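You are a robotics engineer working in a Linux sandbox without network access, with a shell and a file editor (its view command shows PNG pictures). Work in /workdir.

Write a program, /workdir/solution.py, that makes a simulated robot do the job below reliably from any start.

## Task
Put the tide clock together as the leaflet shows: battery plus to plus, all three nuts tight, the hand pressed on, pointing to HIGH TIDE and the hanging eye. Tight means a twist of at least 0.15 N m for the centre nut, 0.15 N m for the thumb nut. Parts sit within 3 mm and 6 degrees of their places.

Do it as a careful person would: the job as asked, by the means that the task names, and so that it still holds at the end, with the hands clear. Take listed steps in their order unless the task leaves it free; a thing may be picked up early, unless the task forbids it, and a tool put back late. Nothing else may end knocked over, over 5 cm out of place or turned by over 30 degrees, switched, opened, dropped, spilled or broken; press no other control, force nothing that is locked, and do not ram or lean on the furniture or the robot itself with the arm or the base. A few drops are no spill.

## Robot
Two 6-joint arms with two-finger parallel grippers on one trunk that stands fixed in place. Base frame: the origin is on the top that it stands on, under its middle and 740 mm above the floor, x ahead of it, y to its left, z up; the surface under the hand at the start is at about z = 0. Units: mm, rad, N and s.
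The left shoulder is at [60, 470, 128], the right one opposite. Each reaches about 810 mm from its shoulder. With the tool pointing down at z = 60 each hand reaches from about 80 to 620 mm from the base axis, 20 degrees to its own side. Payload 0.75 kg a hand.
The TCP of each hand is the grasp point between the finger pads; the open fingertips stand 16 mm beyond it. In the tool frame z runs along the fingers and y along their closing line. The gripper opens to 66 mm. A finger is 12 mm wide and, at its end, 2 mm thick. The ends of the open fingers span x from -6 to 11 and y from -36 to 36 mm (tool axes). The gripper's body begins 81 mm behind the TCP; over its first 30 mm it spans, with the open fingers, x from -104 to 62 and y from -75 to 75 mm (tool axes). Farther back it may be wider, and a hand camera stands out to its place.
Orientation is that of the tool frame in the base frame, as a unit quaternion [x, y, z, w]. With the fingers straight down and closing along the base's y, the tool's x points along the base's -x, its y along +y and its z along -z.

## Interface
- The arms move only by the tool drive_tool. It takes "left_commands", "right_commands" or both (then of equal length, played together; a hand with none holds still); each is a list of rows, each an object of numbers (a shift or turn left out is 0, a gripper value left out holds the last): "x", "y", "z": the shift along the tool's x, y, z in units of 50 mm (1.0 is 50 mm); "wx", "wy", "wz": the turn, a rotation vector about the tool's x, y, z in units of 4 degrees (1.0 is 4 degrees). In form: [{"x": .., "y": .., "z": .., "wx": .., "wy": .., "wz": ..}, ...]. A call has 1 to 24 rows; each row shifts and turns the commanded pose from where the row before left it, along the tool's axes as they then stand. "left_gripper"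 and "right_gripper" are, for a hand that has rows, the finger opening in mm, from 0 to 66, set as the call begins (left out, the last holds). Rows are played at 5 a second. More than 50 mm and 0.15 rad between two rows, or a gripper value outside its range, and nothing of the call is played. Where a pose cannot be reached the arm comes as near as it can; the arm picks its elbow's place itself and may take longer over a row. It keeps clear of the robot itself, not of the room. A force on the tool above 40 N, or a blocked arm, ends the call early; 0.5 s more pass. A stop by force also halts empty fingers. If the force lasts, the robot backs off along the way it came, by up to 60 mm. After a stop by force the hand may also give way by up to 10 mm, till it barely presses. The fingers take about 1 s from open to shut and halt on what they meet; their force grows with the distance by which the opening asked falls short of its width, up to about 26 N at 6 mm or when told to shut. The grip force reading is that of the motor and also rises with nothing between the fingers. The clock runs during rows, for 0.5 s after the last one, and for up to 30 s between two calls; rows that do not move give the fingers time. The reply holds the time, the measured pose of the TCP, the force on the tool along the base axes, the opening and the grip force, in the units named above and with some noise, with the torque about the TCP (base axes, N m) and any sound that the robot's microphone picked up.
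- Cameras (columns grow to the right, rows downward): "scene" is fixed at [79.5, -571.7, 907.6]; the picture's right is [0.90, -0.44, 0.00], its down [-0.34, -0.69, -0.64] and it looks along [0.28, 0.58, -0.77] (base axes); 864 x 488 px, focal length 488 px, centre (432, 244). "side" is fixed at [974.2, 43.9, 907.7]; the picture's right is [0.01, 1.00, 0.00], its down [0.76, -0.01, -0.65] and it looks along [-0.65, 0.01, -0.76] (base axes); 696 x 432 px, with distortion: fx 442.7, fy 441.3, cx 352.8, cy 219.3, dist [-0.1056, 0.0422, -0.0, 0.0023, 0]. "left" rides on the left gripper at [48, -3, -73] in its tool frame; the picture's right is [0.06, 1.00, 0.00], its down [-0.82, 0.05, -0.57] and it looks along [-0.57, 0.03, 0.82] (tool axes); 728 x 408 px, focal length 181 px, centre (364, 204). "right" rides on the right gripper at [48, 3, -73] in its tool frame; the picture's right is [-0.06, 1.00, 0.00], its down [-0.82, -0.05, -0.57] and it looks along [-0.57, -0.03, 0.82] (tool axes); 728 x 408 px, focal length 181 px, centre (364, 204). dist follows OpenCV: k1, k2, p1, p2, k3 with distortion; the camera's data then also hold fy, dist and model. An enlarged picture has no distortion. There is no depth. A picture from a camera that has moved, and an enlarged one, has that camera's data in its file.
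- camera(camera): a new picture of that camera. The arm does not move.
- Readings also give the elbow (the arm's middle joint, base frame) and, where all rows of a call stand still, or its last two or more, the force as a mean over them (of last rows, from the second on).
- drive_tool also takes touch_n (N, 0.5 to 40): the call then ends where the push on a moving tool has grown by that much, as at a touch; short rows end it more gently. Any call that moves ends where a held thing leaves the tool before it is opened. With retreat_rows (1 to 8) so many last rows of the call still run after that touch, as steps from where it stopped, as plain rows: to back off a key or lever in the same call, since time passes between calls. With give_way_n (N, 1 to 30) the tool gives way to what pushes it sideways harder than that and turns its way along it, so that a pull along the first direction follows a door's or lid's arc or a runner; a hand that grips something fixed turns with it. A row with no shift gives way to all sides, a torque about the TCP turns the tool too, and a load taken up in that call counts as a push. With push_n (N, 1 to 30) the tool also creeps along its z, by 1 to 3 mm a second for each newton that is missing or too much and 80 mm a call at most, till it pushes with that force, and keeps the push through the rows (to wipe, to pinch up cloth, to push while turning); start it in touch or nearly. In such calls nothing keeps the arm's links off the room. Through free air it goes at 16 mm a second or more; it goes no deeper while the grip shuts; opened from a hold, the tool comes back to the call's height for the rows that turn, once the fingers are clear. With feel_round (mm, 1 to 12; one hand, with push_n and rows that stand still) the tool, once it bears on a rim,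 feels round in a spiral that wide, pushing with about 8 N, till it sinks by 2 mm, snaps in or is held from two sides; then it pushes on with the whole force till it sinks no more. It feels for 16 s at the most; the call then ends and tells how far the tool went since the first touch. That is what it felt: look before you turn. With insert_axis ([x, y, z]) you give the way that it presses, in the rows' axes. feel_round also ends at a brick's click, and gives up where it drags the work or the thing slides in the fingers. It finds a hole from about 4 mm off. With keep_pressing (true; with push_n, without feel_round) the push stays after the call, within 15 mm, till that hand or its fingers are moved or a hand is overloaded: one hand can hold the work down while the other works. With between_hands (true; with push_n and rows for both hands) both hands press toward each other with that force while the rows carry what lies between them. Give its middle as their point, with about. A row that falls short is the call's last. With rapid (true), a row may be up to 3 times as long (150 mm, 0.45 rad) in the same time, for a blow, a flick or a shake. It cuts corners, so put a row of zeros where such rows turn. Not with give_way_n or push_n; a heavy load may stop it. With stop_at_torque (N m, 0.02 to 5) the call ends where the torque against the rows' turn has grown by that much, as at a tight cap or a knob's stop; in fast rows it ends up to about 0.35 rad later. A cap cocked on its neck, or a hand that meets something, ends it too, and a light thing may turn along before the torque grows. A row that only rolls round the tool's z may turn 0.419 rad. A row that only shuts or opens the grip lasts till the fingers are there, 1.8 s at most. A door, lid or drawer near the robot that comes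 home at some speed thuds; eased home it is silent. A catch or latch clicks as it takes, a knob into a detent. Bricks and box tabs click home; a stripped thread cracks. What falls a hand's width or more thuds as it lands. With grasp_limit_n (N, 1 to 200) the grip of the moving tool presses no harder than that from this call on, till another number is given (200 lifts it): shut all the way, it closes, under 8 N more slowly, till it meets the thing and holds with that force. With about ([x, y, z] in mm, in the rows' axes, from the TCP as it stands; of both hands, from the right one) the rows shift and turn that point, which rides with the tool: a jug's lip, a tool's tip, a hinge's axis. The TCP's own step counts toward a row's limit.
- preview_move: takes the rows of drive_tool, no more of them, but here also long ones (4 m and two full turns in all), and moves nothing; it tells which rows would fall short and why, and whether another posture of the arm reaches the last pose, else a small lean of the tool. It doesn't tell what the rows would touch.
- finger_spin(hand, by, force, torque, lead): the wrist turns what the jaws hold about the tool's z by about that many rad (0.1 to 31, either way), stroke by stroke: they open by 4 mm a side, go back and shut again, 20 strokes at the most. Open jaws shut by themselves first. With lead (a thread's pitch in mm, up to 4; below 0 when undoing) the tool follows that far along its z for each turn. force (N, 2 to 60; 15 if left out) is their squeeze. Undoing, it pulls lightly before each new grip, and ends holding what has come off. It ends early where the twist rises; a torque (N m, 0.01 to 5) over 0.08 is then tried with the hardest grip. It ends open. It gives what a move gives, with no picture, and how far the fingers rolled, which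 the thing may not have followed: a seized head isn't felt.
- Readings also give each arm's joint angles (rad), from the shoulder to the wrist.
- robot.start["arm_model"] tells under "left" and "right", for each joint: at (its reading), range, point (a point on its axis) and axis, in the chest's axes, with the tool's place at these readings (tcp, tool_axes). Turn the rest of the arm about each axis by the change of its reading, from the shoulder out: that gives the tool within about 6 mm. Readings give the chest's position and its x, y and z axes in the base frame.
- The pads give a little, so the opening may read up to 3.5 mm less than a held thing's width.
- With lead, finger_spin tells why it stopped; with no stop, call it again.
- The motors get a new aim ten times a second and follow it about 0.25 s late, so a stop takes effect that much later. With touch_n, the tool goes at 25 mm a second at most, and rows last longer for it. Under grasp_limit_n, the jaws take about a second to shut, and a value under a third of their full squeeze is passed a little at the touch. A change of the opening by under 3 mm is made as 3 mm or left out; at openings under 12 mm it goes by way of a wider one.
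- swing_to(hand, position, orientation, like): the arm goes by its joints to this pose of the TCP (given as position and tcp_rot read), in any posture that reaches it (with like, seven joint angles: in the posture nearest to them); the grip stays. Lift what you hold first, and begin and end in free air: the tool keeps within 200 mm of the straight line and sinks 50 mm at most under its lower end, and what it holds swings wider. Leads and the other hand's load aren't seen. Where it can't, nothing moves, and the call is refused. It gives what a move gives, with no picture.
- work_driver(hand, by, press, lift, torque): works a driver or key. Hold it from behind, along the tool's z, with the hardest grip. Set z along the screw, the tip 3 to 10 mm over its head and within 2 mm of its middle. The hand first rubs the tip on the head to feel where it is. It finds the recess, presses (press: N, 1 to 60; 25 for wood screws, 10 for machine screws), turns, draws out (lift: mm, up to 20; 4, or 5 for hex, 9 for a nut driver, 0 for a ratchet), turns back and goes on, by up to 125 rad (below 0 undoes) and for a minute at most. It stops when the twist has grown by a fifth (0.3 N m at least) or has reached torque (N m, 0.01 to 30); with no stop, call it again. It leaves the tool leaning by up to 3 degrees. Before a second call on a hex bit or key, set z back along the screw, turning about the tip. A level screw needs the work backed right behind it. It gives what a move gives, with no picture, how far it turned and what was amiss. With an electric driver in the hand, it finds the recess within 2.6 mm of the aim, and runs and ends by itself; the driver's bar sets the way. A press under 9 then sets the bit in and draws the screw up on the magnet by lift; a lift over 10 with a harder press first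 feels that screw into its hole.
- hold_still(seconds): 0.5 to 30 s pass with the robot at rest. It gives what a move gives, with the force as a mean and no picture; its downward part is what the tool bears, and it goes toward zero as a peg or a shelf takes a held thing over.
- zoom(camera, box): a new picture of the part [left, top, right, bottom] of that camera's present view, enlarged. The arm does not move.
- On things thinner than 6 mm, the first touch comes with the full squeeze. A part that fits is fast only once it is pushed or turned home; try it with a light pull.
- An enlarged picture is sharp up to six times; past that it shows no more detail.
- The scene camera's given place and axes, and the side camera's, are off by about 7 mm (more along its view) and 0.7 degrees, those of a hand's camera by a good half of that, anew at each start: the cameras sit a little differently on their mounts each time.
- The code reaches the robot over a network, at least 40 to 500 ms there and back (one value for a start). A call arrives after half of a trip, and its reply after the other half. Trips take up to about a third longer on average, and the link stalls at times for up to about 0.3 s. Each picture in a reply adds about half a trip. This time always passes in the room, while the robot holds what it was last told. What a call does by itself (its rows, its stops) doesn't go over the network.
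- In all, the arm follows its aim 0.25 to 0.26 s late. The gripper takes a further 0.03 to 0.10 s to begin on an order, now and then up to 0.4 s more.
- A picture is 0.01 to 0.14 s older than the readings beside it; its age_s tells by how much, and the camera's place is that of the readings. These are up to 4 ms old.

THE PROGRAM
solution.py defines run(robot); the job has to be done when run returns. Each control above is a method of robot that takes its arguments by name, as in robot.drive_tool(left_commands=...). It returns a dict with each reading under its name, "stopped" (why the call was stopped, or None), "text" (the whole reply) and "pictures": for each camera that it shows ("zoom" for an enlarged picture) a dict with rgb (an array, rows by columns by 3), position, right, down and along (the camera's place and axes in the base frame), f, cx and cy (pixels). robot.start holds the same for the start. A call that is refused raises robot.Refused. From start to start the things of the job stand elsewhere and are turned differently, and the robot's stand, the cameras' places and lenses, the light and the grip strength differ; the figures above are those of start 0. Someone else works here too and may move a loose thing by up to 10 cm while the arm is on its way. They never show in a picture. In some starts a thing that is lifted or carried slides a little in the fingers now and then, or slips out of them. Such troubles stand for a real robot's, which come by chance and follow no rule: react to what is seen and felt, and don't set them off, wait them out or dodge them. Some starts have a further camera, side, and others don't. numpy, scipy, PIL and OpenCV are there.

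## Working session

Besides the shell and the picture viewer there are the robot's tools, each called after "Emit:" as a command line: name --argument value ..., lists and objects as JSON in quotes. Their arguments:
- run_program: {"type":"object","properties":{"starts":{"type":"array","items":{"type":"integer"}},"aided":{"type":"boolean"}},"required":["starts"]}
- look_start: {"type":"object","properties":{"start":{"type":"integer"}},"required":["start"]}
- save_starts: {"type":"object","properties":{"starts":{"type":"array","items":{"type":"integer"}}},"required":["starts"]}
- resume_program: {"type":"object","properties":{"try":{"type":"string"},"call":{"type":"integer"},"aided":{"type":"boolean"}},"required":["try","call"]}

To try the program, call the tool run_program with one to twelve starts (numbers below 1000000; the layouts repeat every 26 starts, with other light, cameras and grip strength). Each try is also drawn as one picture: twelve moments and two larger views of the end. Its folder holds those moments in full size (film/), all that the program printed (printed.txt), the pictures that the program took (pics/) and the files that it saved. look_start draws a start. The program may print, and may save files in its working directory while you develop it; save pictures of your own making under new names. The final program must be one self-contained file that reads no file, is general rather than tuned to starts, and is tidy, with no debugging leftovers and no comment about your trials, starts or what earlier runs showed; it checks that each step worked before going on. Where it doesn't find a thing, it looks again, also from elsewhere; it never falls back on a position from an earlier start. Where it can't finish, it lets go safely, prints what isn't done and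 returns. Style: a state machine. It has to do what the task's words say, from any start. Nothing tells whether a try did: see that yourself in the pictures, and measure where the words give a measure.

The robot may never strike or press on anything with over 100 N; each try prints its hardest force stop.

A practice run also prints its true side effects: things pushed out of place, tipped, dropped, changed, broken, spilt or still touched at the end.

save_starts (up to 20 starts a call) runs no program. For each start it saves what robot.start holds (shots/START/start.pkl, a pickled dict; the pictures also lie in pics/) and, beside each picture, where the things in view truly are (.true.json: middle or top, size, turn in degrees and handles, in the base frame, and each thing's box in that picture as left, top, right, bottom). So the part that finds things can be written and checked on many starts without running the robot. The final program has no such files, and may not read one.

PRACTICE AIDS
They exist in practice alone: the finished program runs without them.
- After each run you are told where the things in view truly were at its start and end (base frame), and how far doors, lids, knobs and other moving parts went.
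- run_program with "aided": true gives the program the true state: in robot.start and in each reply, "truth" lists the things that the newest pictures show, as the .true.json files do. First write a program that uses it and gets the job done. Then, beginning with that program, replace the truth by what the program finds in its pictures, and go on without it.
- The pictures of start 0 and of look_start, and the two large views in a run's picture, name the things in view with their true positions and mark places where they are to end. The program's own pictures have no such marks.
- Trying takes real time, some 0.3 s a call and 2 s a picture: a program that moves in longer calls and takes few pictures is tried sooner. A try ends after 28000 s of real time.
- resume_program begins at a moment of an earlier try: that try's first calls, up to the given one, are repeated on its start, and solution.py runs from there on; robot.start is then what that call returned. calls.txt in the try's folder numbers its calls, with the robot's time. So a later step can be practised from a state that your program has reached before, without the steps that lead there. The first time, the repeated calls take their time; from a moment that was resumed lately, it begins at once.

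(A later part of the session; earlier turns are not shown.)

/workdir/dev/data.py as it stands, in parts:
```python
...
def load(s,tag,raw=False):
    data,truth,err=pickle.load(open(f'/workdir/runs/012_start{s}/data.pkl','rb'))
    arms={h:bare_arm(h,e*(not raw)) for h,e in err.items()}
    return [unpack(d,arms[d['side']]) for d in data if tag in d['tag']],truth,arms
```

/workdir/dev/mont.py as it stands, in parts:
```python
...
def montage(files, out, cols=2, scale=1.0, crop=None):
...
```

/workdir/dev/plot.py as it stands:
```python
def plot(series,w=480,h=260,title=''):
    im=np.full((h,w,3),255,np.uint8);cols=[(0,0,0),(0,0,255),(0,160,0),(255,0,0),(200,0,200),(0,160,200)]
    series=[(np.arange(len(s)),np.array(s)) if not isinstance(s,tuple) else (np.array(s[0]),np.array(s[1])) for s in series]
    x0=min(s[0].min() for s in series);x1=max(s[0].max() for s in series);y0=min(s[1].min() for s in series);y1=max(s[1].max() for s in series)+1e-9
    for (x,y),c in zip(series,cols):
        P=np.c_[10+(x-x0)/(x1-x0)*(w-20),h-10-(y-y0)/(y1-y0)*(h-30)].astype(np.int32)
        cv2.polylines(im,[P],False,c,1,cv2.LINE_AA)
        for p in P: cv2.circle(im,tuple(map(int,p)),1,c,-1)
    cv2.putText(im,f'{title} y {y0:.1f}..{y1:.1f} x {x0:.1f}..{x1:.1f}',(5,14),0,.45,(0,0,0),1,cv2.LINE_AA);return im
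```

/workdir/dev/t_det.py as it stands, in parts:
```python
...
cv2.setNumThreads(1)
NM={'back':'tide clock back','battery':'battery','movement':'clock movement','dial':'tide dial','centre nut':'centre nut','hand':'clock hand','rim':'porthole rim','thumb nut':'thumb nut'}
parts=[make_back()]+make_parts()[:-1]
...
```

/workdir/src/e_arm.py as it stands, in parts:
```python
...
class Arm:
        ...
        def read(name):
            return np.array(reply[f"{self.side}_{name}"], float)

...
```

```bash
cd /workdir && cat src/h_job.py dev/harness.py dev/hooks.py dev/x1.py dev/off.py dev/ed.py lg.sh lx.sh
```

```text
# ---------------------------------------------------------------- planning

class Plan:
    """Who takes a part and how, and the pose in which it is to be put."""

    def __init__(self, cost, arm=None, grasp=None, opening=None, place=None):
        self.cost, self.arm, self.grasp, self.opening, self.place = cost, arm, grasp, opening, place


def strain(arm, T, opening, ignore=()):
    """How awkward a tool pose is: infinite where it is out of reach or collides."""
    q, top = arm.joints_for(T), arm.joints_for(above(T, 55))
    if q is None or top is None:
        return np.inf
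    room = min(arm.clearance(T, opening, ignore), arm.clearance(above(T, 25), opening, ignore))
    if room < 0.3:
        return np.inf
    return (3 * ramp(q[2], 1.0, 0.4) + 2 * ramp(q[4], 0.5, 0.1) + abs(q[3]) + 0.1 * abs(q[5])
            + ramp(abs(q[5]), 2.4, 3) + 1.5 * ramp(room, 2.5, 0))


def best_plan(arms, part, T, places, most_lean=np.inf):
    """The easiest way to take a part from pose T to one of the places, if there is one."""
    best, known = Plan(np.inf), {}

    def strain_at(arm, tool, opening):
        key = (arm.side, *tool.round(2).ravel())
        if key not in known:
            known[key] = strain(arm, tool, opening, [part])
        return known[key]

    for grasp, arm, gap in product(sorted(part.grasps, key=lambda grasp: grasp.lean), arms, (16, 9)):
        cost, opening = 5 * grasp.lean + (gap < 16), min(grasp.width + gap, OPEN)
        if cost < best.cost and grasp.lean <= most_lean:
            cost += strain(arm, T @ grasp.T, opening)
            if cost < best.cost:
                costs = [cost + strain_at(arm, place @ grasp.T, grasp.width + 8) for place in places]
                if min(costs) < best.cost:
                    best = Plan(min(costs), arm, grasp, opening, places[np.argmin(costs)])
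    return best


def mounting_plan(bench, part, T):
    """Nuts are turned by the wrist, so they have to be held square."""
    return best_plan(bench.arms, part, T, [bench.back.T @ seat for seat in part.seats], 0 if part.is_nut else np.inf)


def relay_plan(bench, part):
    """A way to lay the part on a free spot from which it is easily mounted."""
    spots = bench.free_spots(part.extent + 14)
    ends = (part.spot, apply(bench.back.T @ part.seats[0], part.face))
    shoulders = [min(SHOULDER.values(), key=lambda shoulder: norm(shoulder - end)) for end in ends]
    stretch = np.max([np.abs(norm((spots - shoulder)[:, :2], axis=1) - 350) for shoulder in shoulders], axis=0)
    rank = np.maximum(stretch, 90) + 0.05 * norm(spots - part.spot, axis=1) + 60 * ramp(norm(spots, axis=1), 190, 90)
    best = Plan(np.inf)
    for _ in range(min(8, len(spots))):
        spot = spots[rank.argmin()]
        rank[norm(spots - spot, axis=1) < 30] += 1000
        places = [part.lying(spot, yaw) for yaw in angles(8)]
        costs = np.array([mounting_plan(bench, part, T).cost for T in places[:1 if part.is_nut else 8]])
        if costs.min() < best.cost:
            easy = [T for T, cost in zip(places, np.resize(costs, 8)) if cost < costs.min() + 0.5]
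            plan = best_plan(bench.arms, part, part.T, easy)
            plan.cost += costs.min()
            best = min(best, plan, key=lambda plan: plan.cost)
    return best


# ------------------------------------------------------- the state machine

class State(Enum):
    SURVEY = auto()
    CALIBRATE = auto()
    CHOOSE = auto()
    LOCATE = auto()
    PICK = auto()
    RELAY = auto()
    CARRY = auto()
    INSERT = auto()
    FASTEN = auto()
    CHECK = auto()
    RECOVER = auto()
    FINISH = auto()
    END = auto()


class Job:
    """Each state is a method that does one step, checks it, and names the next state."""

    def __init__(self, robot):
        self.bench, self.state = Bench(robot), State.SURVEY
        self.part = self.plan = None

    def step(self):
        try:
            self.state = getattr(self, self.state.name.lower())()
        except Trouble as trouble:
            print(f"{self.state.name}: {trouble}")
            self.state = State.RECOVER

    def survey(self):
        bench = self.bench
        bench.survey()
        bench.find_fixture(bench.leaflet, 0.5)
        bench.find_fixture(bench.back, 0.25)
        return State.CALIBRATE

    def calibrate(self):
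        bench = self.bench
        bench.leaflet.T = bench.leaflet.T @ shift(-40)
        for arm, freedom in zip(bench.arms, (30, 0.001)):
            bench.calibrate(arm, freedom)
        bench.chart()
        return State.CHOOSE

    def choose(self):
        self.part = next((part for part in self.bench.parts if not part.mounted), None)
        return State.LOCATE if self.part else State.FINISH

    def locate(self):
        bench, part = self.bench, self.part
        bench.locate(part)
        self.plan = mounting_plan(bench, part, part.T)
        part.seat = None
        if self.plan.cost < 5:
            part.seat = inv(bench.back.T) @ self.plan.place
        else:
            self.plan = relay_plan(bench, part)
        if self.plan.arm is None:
            raise Trouble(f"neither hand can get at the {part.name}")
        return State.PICK

    def pick(self):
        bench, part, arm, grasp = self.bench, self.part, self.plan.arm, self.plan.grasp
        arm.travel(above(part.T @ grasp.T, 55), rest=4)
        if not bench.glance(arm, part, spread(1.5, 0.5), (-3, 3)):
            return State.LOCATE
        arm.grip(self.plan.opening)
        arm.lower(part.T @ grasp.T, (1.2, 1.5, 1.5))
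        arm.grip(0, rows=5)
        if abs(arm.opening - grasp.width + 1) > 3:
            raise Trouble(f"the fingers missed the {part.name}")
        part.in_hand, part.T, arm.held = inv(arm.tool) @ part.T, None, part
        arm.rise(65, rest=3)
        if not bench.watch_load(arm):
            raise Trouble(f"the {part.name} isn't in the fingers")
        return State.RELAY if part.seat is None else State.CARRY

    def relay(self):
        part, arm = self.part, self.plan.arm
        arm.travel(above(self.plan.place @ inv(part.in_hand), 45), rest=3)
        self.bench.watch_load(arm)
        arm.descend(self.plan.place @ inv(part.in_hand), 0)
        self.let_go()
        return State.LOCATE

    def let_go(self):
        part, arm = self.part, self.plan.arm
        part.T, arm.held = arm.tool @ part.in_hand, None
        arm.grip(self.plan.grasp.width + 9)
        arm.rise(60)

    def carry(self):
        bench, part, arm = self.bench, self.part, self.plan.arm
        arm.travel(above(bench.back.T @ part.seat @ inv(part.in_hand), part.entry + 45), rest=4)
        bench.watch_load(arm)
        if bench.follow_back(arm):
            return State.INSERT
        bench.locate(bench.back)
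        return State.CARRY

    def height(self):
        """How far the held part is above its seat."""
        return (self.plan.arm.tool @ self.part.in_hand - self.bench.back.T @ self.part.seat)[2, 3]

    def insert(self):
        bench, part, arm = self.bench, self.part, self.plan.arm
        goal = bench.back.T @ part.seat @ inv(part.in_hand)
        arm.lower(above(goal, part.entry + 4), (0.7, 0.7, 2.5))
        force = 25 if part.name in ("battery", "hand") else 4
        arm.press(force, 10)
        if self.height() > (9 if part.is_nut else 2.5):
            arm.press(max(force, 8), seek=3)
        return State.FASTEN

    def fasten(self):
        self.let_go()
        return State.CHECK

    def check(self):
        bench, part = self.bench, self.part
        self.plan.arm.grip(OPEN)
        bench.follow_back(self.plan.arm)
        bench.inspect(part, bench.back.T @ part.seat)
        part.T, part.mounted = None, True
        bench.back.shape.riders.append((part.shape, part.seat))
        return State.CHOOSE

    def recover(self):
        return State.END

    def finish(self):
        return State.END


def run(robot):
    job = Job(robot)
    while job.state is not State.END:
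        job.step()


# ======================= dev harness =======================
import pickle as _pk,os as _os,time as _time,json as _json,sys as _sys,traceback as _tb,io as _io
np.set_printoptions(precision=2,suppress=True,linewidth=220);cv2.setNumThreads(1)
_out=None;_H={}
def log(*a): print(f"[{_H['r'].n} {_H['r'].t:.0f}]",*a,file=_out)
D6=np.array([1,1,1,1/DEG,1/DEG,1/DEG])
def P(T): return None if T is None else np.r_[T[:3,3],yaw_of(T)/DEG,tilt_of(T)/DEG]
class _R:
    def __init__(s,r): s.r=r;s.start=r.start;s.Refused=r.Refused;s.n=0;s.t=0;s.truth=[];s.last=r.start
    def __getattr__(s,n):
        def f(**k):
            s.n+=1;r=getattr(s.r,n)(**k);s.t=r.get('t',s.t)
            if r.get('truth'): s.truth=r['truth']
            if 'left_position' in r: s.last=r
            ex={a:b for a,b in r.items() if not a.startswith(('left_','right_','chest')) and a not in('t','text','pictures','truth') and b and 'joints allow' not in a and not a.startswith('stopped in')}
            if ex and n!='zoom': log('   <',n,str(ex).replace('; the commanded pose is now the measured one','').replace('tool went since the first touch','went'))
            return r
        return f
def truth(name): return [[round(x) for x in (*t['centre'],t.get('yaw'))] for t in _H['r'].truth if name in t['name'] and 'board' not in t['name']]
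def _overlay(view,items):
    im=view.rgb[...,::-1].copy()
    for k,(shape,T) in enumerate(items):
        Q,_=shape.seen_from(apply(inv(T),view.T[:3,3]));Q=apply(T,Q)
        for u in view.project(Q[view.shows(Q)]): cv2.circle(im,(int(u[0]*16),int(u[1]*16)),9,[(0,255,0),(255,0,255)][k%2],-1,cv2.LINE_AA,4)
    return im
def snap(tag,views,items):
    _os.makedirs('o',exist_ok=True)
    for v in views: cv2.imwrite(f"o/{v.n:04d}_{tag.replace(' ','')}.jpg",_overlay(v,items),[1,92])
class _Pk(_pk.Pickler):
    def persistent_id(s,o):
        if isinstance(o,_R): return ('robot',)
        if isinstance(o,type) and globals().get(o.__name__) is o and o.__module__==Job.__module__: return ('class',o.__name__)
        if isinstance(o,State): return ('state',o.name)
        if isinstance(o,View): return ('view',{k:v for k,v in o.__dict__.items() if k not in('rgb','smooth')})
class _Up(_pk.Unpickler):
    def persistent_load(s,i):
        if i[0]=='robot': return _H.get('r')
        if i[0]=='class': return globals()[i[1]]
        if i[0]=='state': return State[i[1]]
        v=View.__new__(View);v.__dict__=i[1];v.rgb=cv2.imread(v.file)[...,::-1].copy();v.smooth=cv2.GaussianBlur(v.rgb.astype(np.float32),(0,0),.8);return v
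def dump(o,path):
    _os.makedirs(_os.path.dirname(path),exist_ok=True)
    with open(path,'wb') as f: _Pk(f).dump(o)
def undump(path): return _Up(open(path,'rb')).load()
def hook(owner,name,after=None,before=None):
    old=getattr(owner,name) if owner else globals()[name]
    def new(*a,**k):
        if before: before(*a,**k)
        r=old(*a,**k)
        if after: after(r,*a,**k)
        return r
    setattr(owner,name,new) if owner else globals().__setitem__(name,new)
def _pic(v,arm,box):
    v.n=_H['r'].n;_os.makedirs('v',exist_ok=True);v.file=_os.path.abspath(f'v/{v.n:04d}.png');cv2.imwrite(v.file,v.rgb[...,::-1]);_H['views']=_H.get('views',[])[-1:]+[v]
def refresh(job):
    b=job.bench
    for old,new in zip([b.back,b.leaflet,*b.boards,*b.parts],[make_back(),make_leaflet(),make_board(),make_board(),*make_parts()]):
        keep={k:old.__dict__[k] for k in('T','in_hand','mounted','seat') if k in old.__dict__};old.__class__=new.__class__;old.__dict__={**old.__dict__,**new.__dict__,**keep}
    fresh=Job(_H['r'])
    for a,f in((job,fresh),(b,fresh.bench),*zip(b.arms,fresh.bench.arms)):
        for k,v in f.__dict__.items(): a.__dict__.setdefault(k,v)
RESUME=None;STOP=lambda job:False;EXPERIMENT=None
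def run(robot):
    global _out
    _out=open('out.txt','w',1);r=_H['r']=_R(robot);hook(Arm,'picture',_pic);hooks()
    if RESUME:
        job=undump(RESUME);r.n=int(_os.path.basename(RESUME).split('_')[0]);refresh(job)
        for a in job.bench.arms: q=a.q;a.note(robot.start);log('resume dq',(a.q-q)*1e3)
    else: job=Job(r)
    _H['job']=job
    try:
        if EXPERIMENT: EXPERIMENT(job)
        while job.state is not State.END:
            name=job.part.name.replace(' ','') if job.part else ''
            log('=====',job.state.name,name,f'cpu {_time.process_time():.0f}');dump(job,f'ck/{r.n}_{job.state.name}_{name}.pkl')
            if STOP(job): break
            job.step()
    except Exception:
        log(_tb.format_exc());print(_tb.format_exc()[-600:])
    print('calls',r.n,'t',round(r.t),job.state.name,job.part and job.part.name)
def hooks():
    hook(None,'fit_errors',lambda r,arm,f,S,*a: len(S)>=9 and not dump((arm.side,f,S,r[0],arm.errors),f'd/calib_{arm.side}.pkl') and log('calib',arm.side,P(r[0]),r[1],arm.errors/ERROR_SIZES))
    hook(None,'candidates',lambda r,v,p,*a: log('cand',p.name,[(round(float(m),2),apply(T,p.face).round().tolist()) for m,T in r[:3]]))
    def insp(T,b,p,g):
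        V=_H['views'];log('inspect',p.name,P(T),'marks',np.array(_H['marks'][-2:]),truth(p.name),*(('off',between(g@pose(p.seat.T),T@pose(p.seat.T))*D6) if T is not None and _H['job'].state is State.CHECK else ()));snap('insp'+p.name,V,[(p.shape,g if T is None else T)]);dump((V,p.name,g,T),f"d/{V[0].n}_insp.pkl")
    hook(None,'best_fit',lambda r,*a:_H.__setitem__('marks',_H.get('marks',[])[-5:]+[r[1]]))
    hook(Bench,'inspect',insp)
    def gl(ok,b,arm,t,*a):
        V=_H['views'][-1:];f=fit(V,t.shape,t.T,spread(.1,.1),.5);log('glance',t.name,ok,round(f.share,2),f.count,between(_H['gT'],t.T)*D6);snap('gl'+t.name,V,[(t.shape,t.T)]);dump((V,t.name,_H['gT'],t.T),f"d/{V[0].n}_gl.pkl")
    hook(Bench,'glance',gl,lambda b,arm,t,*a:_H.__setitem__('gT',t.T))
    def wl(ok,b,arm):
        V=_H['views'][-1:];p=arm.held;log('load',p.name,ok,'change',between(_H['ih'],p.in_hand)*D6,'vs plan',between(np.eye(4),p.in_hand@_H['job'].plan.grasp.T)*D6,'w',arm.opening);snap('load'+p.name,V,[(p.shape,V[0].tool@p.in_hand)]);dump((V,p.name,_H['ih'],p.in_hand),f"d/{V[0].n}_load.pkl")
    hook(Bench,'watch_load',wl,lambda b,arm:_H.__setitem__('ih',arm.held.in_hand))
    hook(Arm,'descend',lambda r,a,T,*x,**k: log('descend',a.side,between(T,a.tool)*D6,'F',a.force,r))
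    hook(Job,'locate',lambda r,j: log('plan',j.part.name,'relay' if j.part.seat is None else 'direct',round(float(j.plan.cost),2),j.plan.arm.side,'lean',round(j.plan.grasp.lean/DEG),j.plan.opening,P(j.plan.place)))
    def off(a):
        p=a.held;return between(_H['job'].bench.back.T@pose(p=p.seat[:3,3]),a.tool@p.in_hand@pose(p.seat.T))*D6 if p and p.seat is not None else P(a.tool)
    _H['off']=off
    hook(Arm,'press',lambda r,a,*x,**k: log('press',x,k,'off',off(a),'F',a.force,'w',a.opening))
    hook(Arm,'call',lambda r,a,c,**k: c=='finger_spin' and log('spin',k,'off',off(a),'F',a.force,r[a.side+'_moment'],'w',a.opening))
    hook(Arm,'grip',lambda r,a,o,*x,**k: log('grip',o,a.opening))
    def rec(r,a,*x,**k):
        if not a.adrift:
            with open('stiff.txt','a') as f: print(int(a.side=='left'),*a.aim,*a.q,*a.force,*_H['r'].last[a.side+'_moment'],file=f)
    hook(Arm,'drive',rec)
RESUME='/workdir/runs/015_start26/ck/202_FASTEN_centrenut.pkl'
def EXPERIMENT(job):
    b,p,a=job.bench,job.part,job.plan.arm;dial=b.parts[2];a.aim=a.q;a.held=None
    def st(tag): log(tag,'tip',apply(inv(b.back.T)@a.tool,(3.4,0,16)),'q6',round(a.q[5],3),'lag',round((a.aim[5]-a.q[5])*1e3,1),'F',a.force,_H['r'].last[a.side+'_moment'],'w',a.opening)
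    def see():
        v=a.look(apply(b.back.T,(0,0,48)),80);log('  ',truth('centre nut')[:1],truth('dial'),truth('back'))
    yaw=yaw_of(a.tool@DOWN);a.rise(50);a.swing(a.aim);a.drive([a.aim]*2);b.follow_back(a)
    T=pointing_down(apply(b.back.T,(0,0,54)),yaw)@shift(-3.4,0,-16);a.lower(T,(1,1,1.2));st('low');a.grip(0,1);st('shut');a.bear(13);st('pressed')
    for i in range(14):
        A=forward(a.side,a.aim+a.zeros);G=[inverse(a.side,A@shift(3.4)@spin(Z,t*(.25 if i<2 else .1))@shift(-3.4))-a.zeros for t in (.5,1,1,1,1)]
        r=a.drive(G);st('t');see()
        if r: break
    a.grip(33,1);st('open');see()
    job.state=State.END
exec(open('/workdir/dev/ld.py').read());exec(open('/workdir/dev/harness.py').read())
import time
def ck(run,pat):
    f=sorted(glob.glob(f'/workdir/runs/{run}/ck/*{pat}*.pkl'),key=lambda f:int(f.split('/')[-1].split('_')[0]))[-1]
    job=undump(f);b=job.bench
    for old,new in zip([b.back,b.leaflet,*b.boards,*b.parts],[make_back(),make_leaflet(),make_board(),make_board(),*make_parts()]):
        keep={k:old.__dict__[k] for k in('T','in_hand','mounted','seat') if k in old.__dict__};old.__dict__={**old.__dict__,**new.__dict__,**keep}
    return job
def sub(p,a,b):
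    s=open(p).read();assert a in s,(p,a);open(p,'w').write(s.replace(a,b))
def cut(p,a,b,new):
    s=open(p).read();i=s.index(a);j=s.index(b,i) if b else len(s);open(p,'w').write(s[:i]+new+s[j:])
GEO,VIS,SHP,PAR,SEA,ARM,CAL,BEN,JOB=('src/'+n+'.py' for n in 'a_geometry b_vision c_shapes d_parts d_search e_arm f_calib g_bench h_job'.split())
#!/bin/bash
# lg.sh run pattern [from [to]]
grep -E "$2" /workdir/runs/$1/out.txt | sed 's/  */ /g; s/\[ /[/g; s/ \]/]/g' | awk -F'[][ ]' -v a=${3:-0} -v b=${4:-99999} '$2+0>=a && $2+0<=b || $1!=""' | cut -c1-${W:-220}
r=$(ls -t /workdir/runs | head -1); echo $r; /workdir/lg.sh $r . | grep -v "grip\|resume\|descend" | awk '/^[^a-z]*\[\[/{sub(/^\[[0-9 ]*\]/,"");printf "%s",$0;next}{printf "\n%s",$0}'
```

View /workdir/start0/pics/000_scene.png

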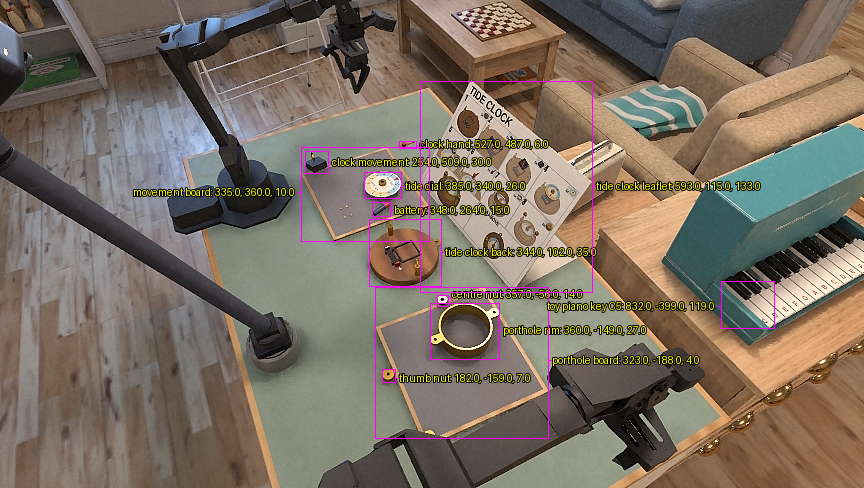

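```bash
cd /workdir && ls runs | tr '\n' ' '; ls runs/015_start26 runs/015_start26/ck; ./lg.sh 015_start26 '=====|plan|inspect|press|load|glance' | cut -c1-190
```

```text
002_start0 003_start0 004_start0 005_start0 006_start0 006_start26 007_start1 007_start2 007_start3 007_start4 012_start26 012_start27 012_start28 012_start29 012_start30 012_start31 012_start32 012_start33 012_start34 012_start35 012_start36 012_start37 013_start0 013_start2 014_start1 014_start2 014_start3 014_start4 015_start26 015_start3 016_start26 017_start26 018_start26 019_start26 020_start26 runs/015_start26:
calls.txt
ck
d
film
film.png
o
out.txt
pics
printed.txt
solution.py
v

runs/015_start26/ck:
0_SURVEY_.pkl
102_CHOOSE_battery.pkl
102_LOCATE_movement.pkl
106_PICK_movement.pkl
114_CARRY_movement.pkl
117_INSERT_movement.pkl
120_FASTEN_movement.pkl
122_CHECK_movement.pkl
129_CHOOSE_movement.pkl
129_LOCATE_dial.pkl
133_PICK_dial.pkl
141_CARRY_dial.pkl
144_INSERT_dial.pkl
150_FASTEN_dial.pkl
152_CHECK_dial.pkl
159_CHOOSE_dial.pkl
159_LOCATE_centrenut.pkl
164_PICK_centrenut.pkl
172_RELAY_centrenut.pkl
177_LOCATE_centrenut.pkl
183_PICK_centrenut.pkl
195_CARRY_centrenut.pkl
198_INSERT_centrenut.pkl
202_FASTEN_centrenut.pkl
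30_CALIBRATE_.pkl
74_CHOOSE_.pkl
74_LOCATE_battery.pkl
79_PICK_battery.pkl
87_CARRY_battery.pkl
90_INSERT_battery.pkl
93_FASTEN_battery.pkl
95_CHECK_battery.pkl
[0 0] ===== SURVEY cpu 0
[30 52] ===== CALIBRATE cpu 5
[74 162] ===== CHOOSE cpu 39
[74 162] ===== LOCATE battery cpu 39
[79 191] inspect battery [350.77 266.12 14.91 18.34 90.] marks [0.72 0.75] [[348, 264, 15, 18]]
[79 191] plan battery direct 0.5 left lean 0 30 [311.05 102.24 29. -87.67 90.]
[79 191] ===== PICK battery cpu 41
[81 197] glance battery True 0.81 153 [1.18 -0.1 0.54 -0.1 0. 0.]
[87 210] load battery True change [-0.94 0.48 -1.05 -0.03 0.81 -0.] vs plan [0.95 0.08 -1.67 -0.18 1.16 0.02] w 12.7
[87 210] ===== CARRY battery cpu 41
[89 215] load battery True change [0.15 -0.01 0.09 -0.01 -0.12 0.] vs plan [0.89 0.08 -1.52 -0.18 1.04 0.02] w 12.7
[90 215] glance back True 0.91 397 [0. -0.07 0.38 0. 0. -0.03]
[90 215] ===== INSERT battery cpu 41
[93 225] press (25, 10) {} off [-0.05 -2.43 -5.53 -0.98 -0.55 -0.03] F [-4.6 7.7 28.3] w 12.7
[93 225] ===== FASTEN battery cpu 41
[95 229] ===== CHECK battery cpu 41
[97 231] glance back True 0.87 564 [-0.12 0.06 0.14 0. 0. 0.01]
[102 237] inspect battery [311.09 101.91 29.13 -87.36 90.] marks [0.74 0.75] [[307, 100, 29, -88]] off [0.14 -0.34 -0.38 0. -0. 0.34]
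[102 237] ===== CHOOSE battery cpu 43
[102 237] ===== LOCATE movement cpu 43
[106 245] inspect movement [254.09 513.62 4.53 -75.89 13.14] marks [0.78 0.78] [[254, 509, 30, -166]]
[106 245] plan movement direct 0.6 left lean 0 60 [339.91 103.41 18.51 2.3 0.]
[106 245] ===== PICK movement cpu 45
[108 251] glance movement True 0.84 228 [0.14 0.14 0.51 -0.21 -0.2 0.02]
[114 264] load movement True change [-0.5 -0.09 -0.4 -0. -0.04 0.11] vs plan [1.32 0.02 1.03 -0.1 0.16 -0.05] w 42.8
[114 264] ===== CARRY movement cpu 45
[116 270] load movement True change [-0.15 -0. 0.11 -0.03 0.43 -0.01] vs plan [1.28 0.02 1.01 -0.07 0.59 -0.03] w 42.8
[117 270] glance back True 0.77 368 [-0.46 -0.24 -0.05 0. 0. -0.01]
[117 270] ===== INSERT movement cpu 45
[120 280] press (4, 10) {} off [-0.77 0.58 0.08 0.2 0.27 0.05] F [0. 0.3 3.8] w 42.8
[120 280] ===== FASTEN movement cpu 45
[122 283] ===== CHECK movement cpu 45
[124 284] glance back True 0.78 372 [0.38 0.09 0.08 0. 0. 0.01]
[129 290] inspect movement [339.61 103.71 18.7 2.42 0.] marks [0.68 0.69] [[345, 102, 43, -88]] off [-0.21 0.47 0.16 0. 0. 0.12]
[129 290] ===== CHOOSE movement cpu 47
[129 290] ===== LOCATE dial cpu 47
[133 298] inspect dial [387.62 342.56 20.65 0.15 0.] marks [0.94 0.94] [[385, 340, 26, -90]]
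[133 298] plan dial direct 0.83 left lean 0 37 [339.84 103.24 38.04 2.3 0.]
[133 298] ===== PICK dial cpu 49
[135 302] glance dial True 0.96 453 [0.03 -0.27 0.06 0. 0. -0.04]
[141 316] load dial True change [-0.19 0.33 -0.1 0.25 -0.3 -0.] vs plan [0.56 -0.03 -1.47 -0.28 -0.09 0.04] w 19.8
[141 316] ===== CARRY dial cpu 50
[143 318] load dial True change [-0.01 0.01 -0.02 -0.03 0.04 0.] vs plan [0.57 -0.02 -1.45 -0.23 -0.08 0.04] w 19.8
[144 318] glance back True 0.87 129 [0.22 -0.11 -0.03 0. 0. 0.3]
[144 318] ===== INSERT dial cpu 50
[149 336] press (4, 10) {} off [-0.25 0.72 8.89 -0.17 -0.02 0.06] F [0.7 -0.2 1.5] w 19.8
[150 353] press (8,) {'seek': 3} off [-0.09 0.94 0.2 -0.98 -0.65 -0.7] F [6.8 -8.5 9.5] w 19.8
[150 353] ===== FASTEN dial cpu 50
[152 357] ===== CHECK dial cpu 50
[154 359] glance back True 0.91 318 [1.2 0.16 -0.1 0. 0. 1.75]
[159 364] inspect dial [341.28 104.04 38.16 1.55 0.] marks [0.93 0.93] [[338, 102, 44, -89]] off [0.07 0.67 0.24 0. 0. -2.8]
[159 364] ===== CHOOSE dial cpu 53
[159 364] ===== LOCATE centrenut cpu 53
[164 377] inspect centre nut [360.31 -53.71 8.5 -85.78 0.] marks [0.8 0.8] [[357, -56, 14, 81]]
[164 377] plan centre nut relay 1.97 right lean 0 38.4 [82. -108. -0.8 -90. 0.]
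[164 377] ===== PICK centrenut cpu 56
[166 382] glance centre nut True 0.83 136 [0.04 0.33 -0.39 0. 0. -0.]
[172 395] load centre nut True change [-0.39 1.49 0.18 -0.62 0.26 0.] vs plan [-0.73 -0.09 -1.67 -0.48 -0.4 -0.22] w 20.2
[172 395] ===== RELAY centrenut cpu 57
[174 398] load centre nut True change [0.04 -0. 0.04 0.07 -0.09 0.] vs plan [-0.7 -0.07 -1.71 -0.37 -0.36 -0.22] w 20.2
[177 406] ===== LOCATE centrenut cpu 57
[183 423] inspect centre nut [79.29 -108.17 0.09 89.43 0.] marks [0.8 0.71] [[76, -110, 6, 83]]
[183 423] plan centre nut direct 1.51 left lean 0 38.4 [341.26 103.36 48.92 124.34 0.]
[183 423] ===== PICK centrenut cpu 59
[187 434] glance centre nut True 0.84 138 [-1.28 -0.58 0.8 0. 0. 0.]
[195 455] load centre nut True change [1.11 0.04 0.31 0.07 -0.06 -0.] vs plan [1.01 0.02 -3.15 -0.07 0.09 0.12] w 20.2
[195 455] ===== CARRY centrenut cpu 59
[197 458] load centre nut True change [-0.12 0.01 -0.1 0.06 0.31 0.] vs plan [0.99 0.03 -3.04 -0. -0.21 0.12] w 20.2
[198 458] glance back True 0.9 184 [0.3 -0.15 -0.08 0. 0. 0.16]
[198 458] ===== INSERT centrenut cpu 59
[202 472] press (4, 10) {} off [0.34 -1.06 7.27 -0.54 -0.24 0.1] F [-1.7 1.4 15.5] w 20.5
[202 472] ===== FASTEN centrenut cpu 59
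```

```bash
cd /workdir && cat dev/data.py dev/ld.py dev/mont.py dev/showtruth.py; ls tmp | head -80; python3 -c "
import json
for t in json.load(open('shots/0/pics/000_side.true.json')): print(t)
" 2>&1 | cut -c1-330 || ls shots/0/pics
```

```text
exec(open('/workdir/dev/ld.py').read())
def bare_arm(h,e):
    a=Arm.__new__(Arm);a.side=h;a.set_errors(e);a.obstacles=[];a.held=None;return a
def unpack(d,a):
    v=View(dict(rgb=cv2.imdecode(d['png'],1),right=X,down=Y,along=Z,position=0*Z,f=d['f'],cx=d['centre'][0]+.5,cy=d['centre'][1]+.5))
    v.q=d['q'];v.tool=a.tool_at(v.q);v.T=v.tool@a.mount;v.screens=[(finger_shape(d.get('opening',66)),v.tool,1. if a.errors.any() else 8.)];v.tag=d['tag'];v.side=d['side'];v.truth=d.get('truth');return v
def load(s,tag,raw=False):
    data,truth,err=pickle.load(open(f'/workdir/runs/012_start{s}/data.pkl','rb'))
    arms={h:bare_arm(h,e*(not raw)) for h,e in err.items()}
    return [unpack(d,arms[d['side']]) for d in data if tag in d['tag']],truth,arms
import sys,pickle,glob
sys.path.insert(0,'/workdir/dev')
for f in sorted(glob.glob('/workdir/src/*.py')): exec(compile(open(f).read(),f,'exec'))
np.set_printoptions(precision=2,suppress=True,linewidth=200)
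from mont import montage
exec(open('/workdir/dev/viz.py').read())
exec(open('/workdir/dev/plot.py').read())
import sys, cv2, numpy as np
def montage(files, out, cols=2, scale=1.0, crop=None):
    ims=[cv2.imread(f) if isinstance(f,str) else f for f in files]
    if crop: ims=[i[crop[1]:crop[3],crop[0]:crop[2]] for i in ims]
    h=max(i.shape[0] for i in ims); w=max(i.shape[1] for i in ims)
    rows=(len(ims)+cols-1)//cols
    M=np.zeros((rows*h,cols*w,3),np.uint8)
    for k,i in enumerate(ims):
        r,c=divmod(k,cols); M[r*h:r*h+i.shape[0],c*w:c*w+i.shape[1]]=i
        if isinstance(files[k],str):
            cv2.putText(M,'/'.join(files[k].split('/')[-3:])[-34:],(c*w+3,r*h+int(14/scale)),0,0.42/scale,(0,255,255),max(1,int(1/scale)),cv2.LINE_AA)
    if scale!=1: M=cv2.resize(M,None,fx=scale,fy=scale,interpolation=cv2.INTER_AREA if scale<1 else cv2.INTER_CUBIC)
    cv2.imwrite(out,M)
if __name__=='__main__':
    a=sys.argv[1:]
    crop=None
    if a[3].startswith('crop='): crop=list(map(int,a.pop(3)[5:].split(',')))
    montage(a[3:],a[0],int(a[1]),float(a[2]),crop)
import json,glob,pickle,sys
import numpy as np
for s in map(int,sys.argv[1:]):
    d=pickle.load(open(f'shots/{s}/start.pkl','rb'))
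    T={}
    for f in glob.glob(f'shots/{s}/pics/*.true.json'):
        for t in json.load(open(f))['things']:
            T[(t['name'],tuple(t.get('centre',[0])))]=t
    print('==',s,list(d['pictures']),d['left_position'],d['right_position'],d['chest position'])
    for c in d['pictures']:
        p=d['pictures'][c]
        if c in('scene','side','left'): print('   cam',c,p['position'],p['along'],p['f'],p['rgb'].shape,p.get('dist'))
    print('  ','; '.join(f"{k[0].replace('tide ','').replace('clock ','')} {[int(x) for x in t['centre']]} y{t.get('yaw',0):.0f}"+(f" T{t['tilt']}" if t.get('tilt') else '') for k,t in sorted(T.items())))
a.png
b.png
back.pkl
c.png
cal_1_left.pkl
cal_1_right.pkl
cal_2_left.pkl
cal_2_right.pkl
cal_3_left.pkl
cal_3_right.pkl
cal_4_left.pkl
cal_4_right.pkl
calib.pkl
m.png
o1
o1.txt
o2
o2.txt
poses_battery.pkl
poses_centre nut.pkl
t.py
v.py
time_s
things
```

```bash
cd /workdir; python3 dev/showtruth.py 0 1 2 3 4 5 6 7 8 9 10 11 12 | grep -v "cam\|==" | sed 's/toy[^;]*;//g; s/leaflet[^;]*;//; s/porthole //g' | cut -c1-520; ls runs/012_start26/pics | head -5; ls runs/012_start26
```

```text
   battery [348, 264, 15] y18 T9; centre nut [357, -56, 14] y81; hand [527, 487, 6] y-89; movement [254, 509, 30] y-166 T14; movement board [335, 360, 10] y-90; board [323, -188, 4] y-93; rim [360, -149, 27] y-180; thumb nut [182, -159, 7] y-150; thumb nut [198, -306, 15] y95; back [344, 102, 35] y-88;  dial [385, 340, 26] y-90; toy piano key C5 [832, -399, 119] y0
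   battery [114, 243, 7] y-57 T9; centre nut [41, -72, 6] y-162; hand [344, 195, 14] y97; movement [318, 473, 31] y-133 T13; movement board [294, 328, 10] y-92; board [285, -210, 4] y-90; rim [325, -165, 27] y146; thumb nut [90, -157, 7] y-13; thumb nut [159, -167, 15] y-91; back [265, 37, 35] y-91;  dial [343, 306, 26] y-92;    toy piano key D5 sharp [824, -408, 125] y0
   battery [320, 263, 15] y41; centre nut [300, -39, 14] y-64; hand [459, 414, 14] y-63; movement [279, 454, 33] y38; movement board [344, 367, 10] y-91; board [335, -160, 4] y-90; rim [300, -214, 27] y-12; thumb nut [476, -155, 9] y-35 T21; thumb nut [532, -161, 7] y-109; back [305, 100, 35] y-90;  dial [394, 346, 26] y-91
   battery [196, 308, 13] y-168 T18; centre nut [318, 8, 6] y-72; hand [253, 504, 14] y97; movement [348, 537, 31] y-27 T13; movement board [336, 390, 10] y-90; board [321, -173, 4] y-88; rim [352, -218, 27] y2; thumb nut [181, -161, 10] y48 T36; thumb nut [557, -147, 7] y-78; back [337, 134, 35] y-96;  dial [386, 370, 26] y-90
   battery [321, 257, 15] y150; centre nut [327, -26, 10] y-18 T49; hand [397, 482, 14] y-80; movement [250, 478, 33] y-122; movement board [335, 360, 10] y-90; board [298, -165, 4] y-93; rim [338, -205, 27] y25; thumb nut [55, -108, 7] y-140; thumb nut [465, 38, 7] y34; back [305, 100, 35] y-90;  dial [385, 340, 26] y-90; toy piano key C5 [832, -399, 119] y0
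   battery [304, 236, 15] y95 T9; centre nut [183, -53, 10] y88 T46; hand [500, 416, 6] y177; movement [296, 450, 33] y-140; movement board [335, 360, 10] y-90; board [330, -151, 4] y-84; rim [382, -120, 27] y40; thumb nut [224, -277, 15] y-178; thumb nut [448, 26, 7] y-176; back [305, 100, 35] y-90; dial [385, 340, 26] y-90
   battery [111, 294, 7] y-96; centre nut [143, -36, 6] y-39; hand [381, 501, 14] y-56; movement [202, 471, 30] y124 T11; movement board [346, 372, 10] y-92; board [351, -148, 4] y-91; rim [371, -189, 27] y99; thumb nut [149, -105, 7] y-52; thumb nut [458, -31, 15] y32; back [305, 100, 35] y-90; dial [395, 350, 26] y-92
   battery [224, 370, 15] y-54; centre nut [286, -29, 14] y-46; hand [272, 394, 14] y-179; movement [288, 516, 29] y-95 T12; movement board [335, 360, 10] y-90; board [301, -155, 4] y-88; rim [350, -131, 27] y-164; thumb nut [171, -146, 15] y114; thumb nut [188, -301, 11] y-66 T48; back [320, 95, 35] y-92;  dial [385, 340, 26] y-90; toy piano key C5 [832, -399, 119] y0
   battery [206, 328, 15] y-59 T9; centre nut [144, 4, 6] y-38; hand [325, 571, 6] y-86; movement [331, 473, 33] y180; movement board [335, 360, 10] y-90; board [331, -168, 4] y-91; rim [347, -204, 27] y-81; thumb nut [150, -147, 7] y-162; thumb nut [218, -118, 15] y122; back [311, 78, 35] y-86;  dial [385, 340, 26] y-90; toy piano key C5 [832, -399, 119] y0
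   battery [216, 327, 15] y4 T9; centre nut [305, -77, 14] y-15; hand [290, 419, 14] y128; movement [331, 512, 29] y-138 T13; movement board [305, 346, 10] y-85; board [334, -202, 4] y-88; rim [379, -201, 27] y-88; thumb nut [56, -174, 7] y17; thumb nut [237, -213, 15] y-30; back [316, 37, 35] y-91; dial [356, 331, 26] y-85; toy piano key C5 [832, -449, 119] y0
   battery [140, -10, 7] y-78; centre nut [288, -80, 14] y-174; hand [211, 549, 6] y-11; movement [376, 575, 25] y12; movement board [335, 360, 10] y-90; board [338, -157, 4] y-92; rim [383, -158, 27] y-92; thumb nut [196, -236, 10] y118 T39; thumb nut [197, -168, 9] y70 T26; back [346, 96, 35] y-94;  dial [385, 340, 26] y-90
   battery [376, 267, 15] y156; centre nut [173, 0, 6] y141; hand [413, 445, 14] y-177; movement [249, 451, 33] y82; movement board [338, 369, 10] y-91; board [335, -160, 4] y-90; rim [371, -135, 27] y52; thumb nut [194, -127, 9] y-49 T23; thumb nut [212, -271, 15] y-25; back [311, 92, 35] y-93; dial [388, 348, 26] y-91; toy piano key C5 [832, -399, 119] y0
   battery [136, 286, 7] y-64 T144; centre nut [106, 36, 6] y38; hand [413, 488, 14] y34; movement [273, 461, 33] y26; movement board [335, 360, 10] y-90; board [294, -177, 4] y-88; rim [339, -175, 27] y-88; thumb nut [250, -272, 15] y-180; thumb nut [548, -161, 7] y130; back [341, 116, 35] y-87; dial [385, 340, 26] y-90
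calls.txt
data.pkl
film.png
out.txt
printed.txt
solution.pyls: cannot access 'runs/012_start26/pics': No such file or directory
```

```bash
cd /workdir && cat > tmp/t.py <<'E'
exec(open('/workdir/dev/data.py').read())
ims=[]
for s in (26,29,31):
    V,tr,arms=load(s,'rim')
    print(len(V),[v.tag for v in V])
    ims+= [v.rgb[...,::-1] for v in V[:2]]
montage(ims,'tmp/m.png',2,0.9)
E
python3 tmp/t.py
```

```text
2 ['porthole rim', 'porthole rim']
2 ['porthole rim', 'porthole rim']
2 ['porthole rim', 'porthole rim']
```

View /workdir/tmp/m.png

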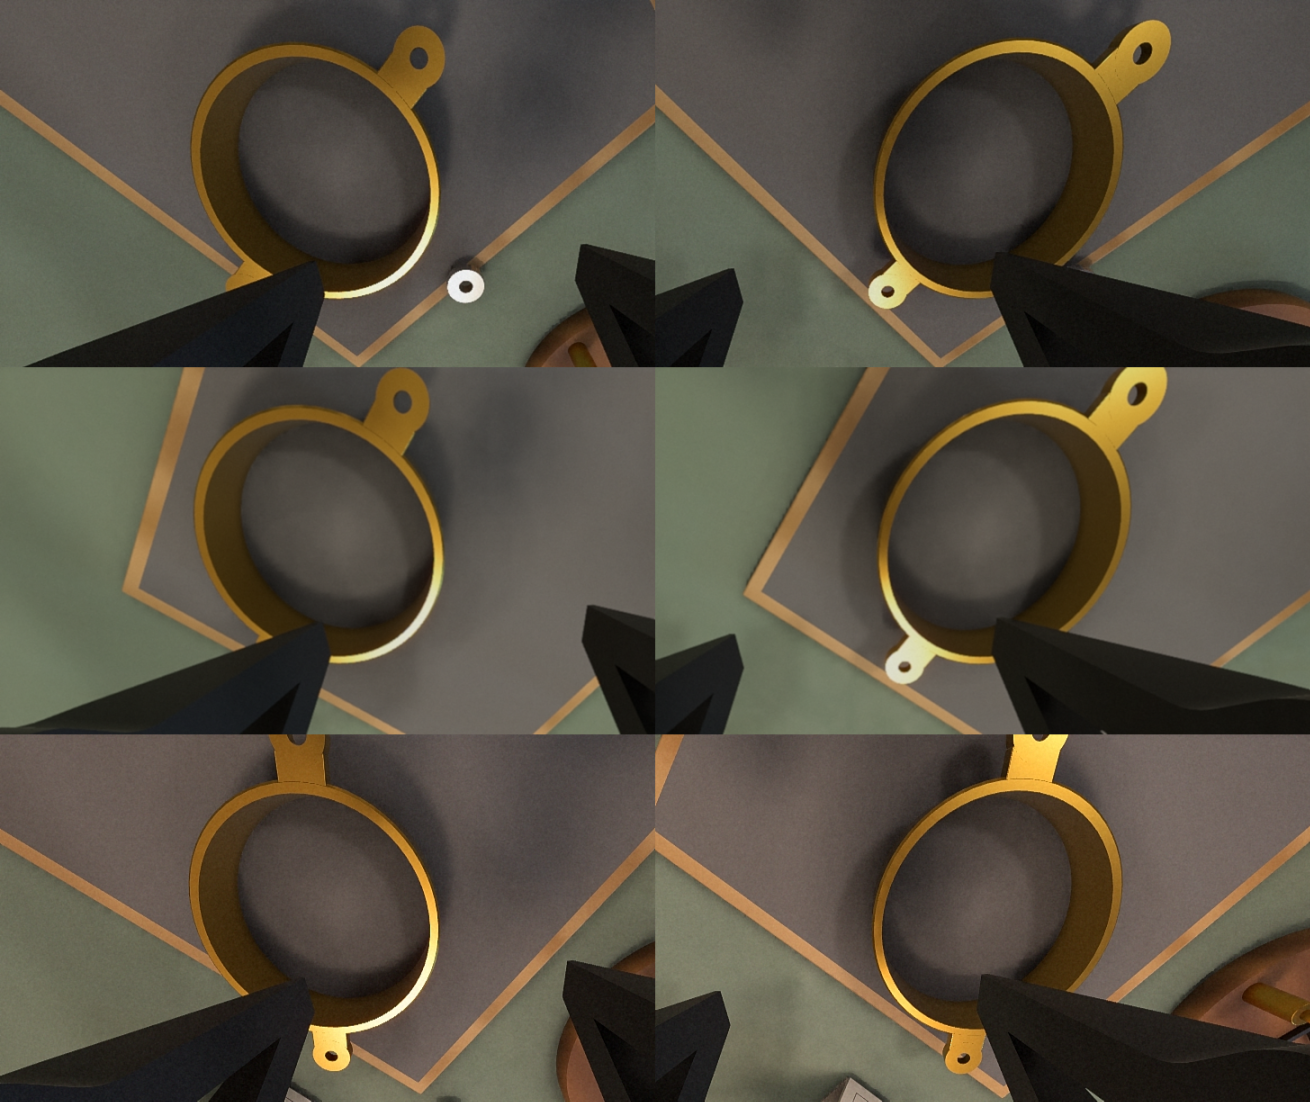

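```bash
cd /workdir && sh lx.sh | cut -c1-210; echo; tail -5 runs/020_start26/calls.txt | cut -c1-250
```

```text
020_start26

[206 564] glance back False 0.25 171 [0. 0. 0. 0. 0. 0.]
[209 579] low tip [-0.09 -0.08 53.37] q6 -1.5 lag 0.3 F [0.4 -0.6 0.5] [0.08, 0.02, 0.01] w 33.4
[210 580] shut tip [-0.66 -0.25 53.16] q6 -1.5 lag 0.5 F [0.2 0. 3.4] [-0.02, -0.01, -0.01] w 20.5
[212 583] pressed tip [-0.71 -0.09 52.48] q6 -1.498 lag -1.6 F [1.4 -1.5 16.2] [0.09, 0.17, 0.0] w 20.5
[213 585] t tip [-0.97 0.39 52.47] q6 -1.251 lag 1.5 F [-3.1 2.3 8.2] [-0.17, -0.17, 0.02] w 20.5 [[338, 102, 55, 133]] [[338, 101, 44, -86]] [[345, 102, 35, -87]]
[215 586] t tip [-1.13 0.81 52.47] q6 -1.001 lag 0.7 F [-2.9 3.6 8.6] [-0.09, -0.11, -0.01] w 20.5 [[338, 102, 55, 118]] [[338, 102, 44, -86]] [[345, 102, 35, -87]]
[217 588] t tip [-1.05 0.81 52.46] q6 -0.905 lag 4.1 F [-2.2 3.5 9.2] [-0.12, -0.12, 0.03] w 20.5 [[338, 102, 55, 113]] [[338, 102, 44, -86]] [[345, 102, 35, -87]]
[219 590] t tip [-1.17 0.94 52.46] q6 -0.808 lag 6.6 F [-2.1 3. 7.5] [-0.15, -0.13, 0.02] w 20.5 [[338, 102, 55, 107]] [[338, 102, 44, -86]] [[345, 102, 35, -87]]
[221 592] t tip [-1.14 0.88 52.36] q6 -0.712 lag 10.3 F [-0.1 0.9 13.8] [0.12, 0.14, 0.11] w 20.5 [[338, 102, 55, 102]] [[338, 102, 44, -86]] [[345, 102, 35, -87]]
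[223 593] t tip [-0.97 0.89 52.15] q6 -0.62 lag 17.7 F [-1.4 0.4 13.] [0.13, 0.12, 0.2] w 20.5 [[338, 102, 55, 98]] [[338, 102, 44, -86]] [[345, 102, 35, -87]]
[225 595] t tip [-0.98 0.92 52.05] q6 -0.525 lag 22.0 F [-2.4 2.1 7.2] [-0.07, -0.12, 0.21] w 20.5 [[338, 102, 55, 93]] [[338, 102, 43, -86]] [[345, 102, 35, -87]]
[227 597] t tip [-0.77 0.7 52.05] q6 -0.425 lag 21.2 F [-0.4 0.5 11.6] [0.08, 0.04, 0.3] w 20.5 [[338, 102, 54, 88]] [[338, 102, 43, -87]] [[345, 102, 35, -87]]
[229 598] t tip [-0.77 0.68 51.95] q6 -0.335 lag 30.5 F [-1.9 1.7 12.9] [0.01, 0.16, 0.37] w 20.7 [[338, 102, 54, 84]] [[338, 102, 43, -87]] [[345, 102, 35, -87]]
[231 600] t tip [-0.86 0.78 51.44] q6 -0.228 lag 23.0 F [1.4 -0.5 12.1] [0.13, 0.12, 0.3] w 21.2 [[338, 102, 54, 84]] [[338, 102, 43, -87]] [[345, 102, 35, -87]]
[233 602] t tip [-0.92 0.75 51.03] q6 -0.127 lag 20.9 F [1.8 -0.6 11.9] [0.15, 0.11, 0.24] w 21.6 [[338, 102, 54, 84]] [[338, 102, 43, -87]] [[345, 102, 35, -87]]
[235 604] t tip [-1.08 1.11 50.84] q6 -0.025 lag 18.1 F [-0.5 2.4 9.3] [0.02, 0.07, 0.19] w 21.9 [[338, 102, 54, 83]] [[338, 102, 43, -87]] [[345, 102, 35, -87]]
[237 605] t tip [-1.09 1.16 50.43] q6 0.083 lag 9.4 F [-1.6 2.8 6.9] [0.0, -0.03, 0.14] w 21.9 [[338, 102, 54, 83]] [[338, 102, 43, -87]] [[345, 102, 35, -87]]
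[239 607] t tip [-1. 0.96 50.03] q6 0.188 lag 4.2 F [-2.5 2.3 8.3] [-0.03, 0.02, 0.02] w 21.4 [[338, 102, 54, 83]] [[338, 102, 43, -87]] [[345, 102, 35, -87]]
[241 609] open tip [-0.92 0.93 50.02] q6 0.189 lag 3.1 F [-0.1 -1.2 0.5] [0.12, 0.06, -0.02] w 33.4 [[338, 102, 54, 83]] [[338, 102, 43, -87]] [[345, 102, 35, -87]]

284 605.4 s zoom
285 607.0 s drive_tool
286 607.1 s zoom
287 608.9 s drive_tool
288 609.0 s zoom
```

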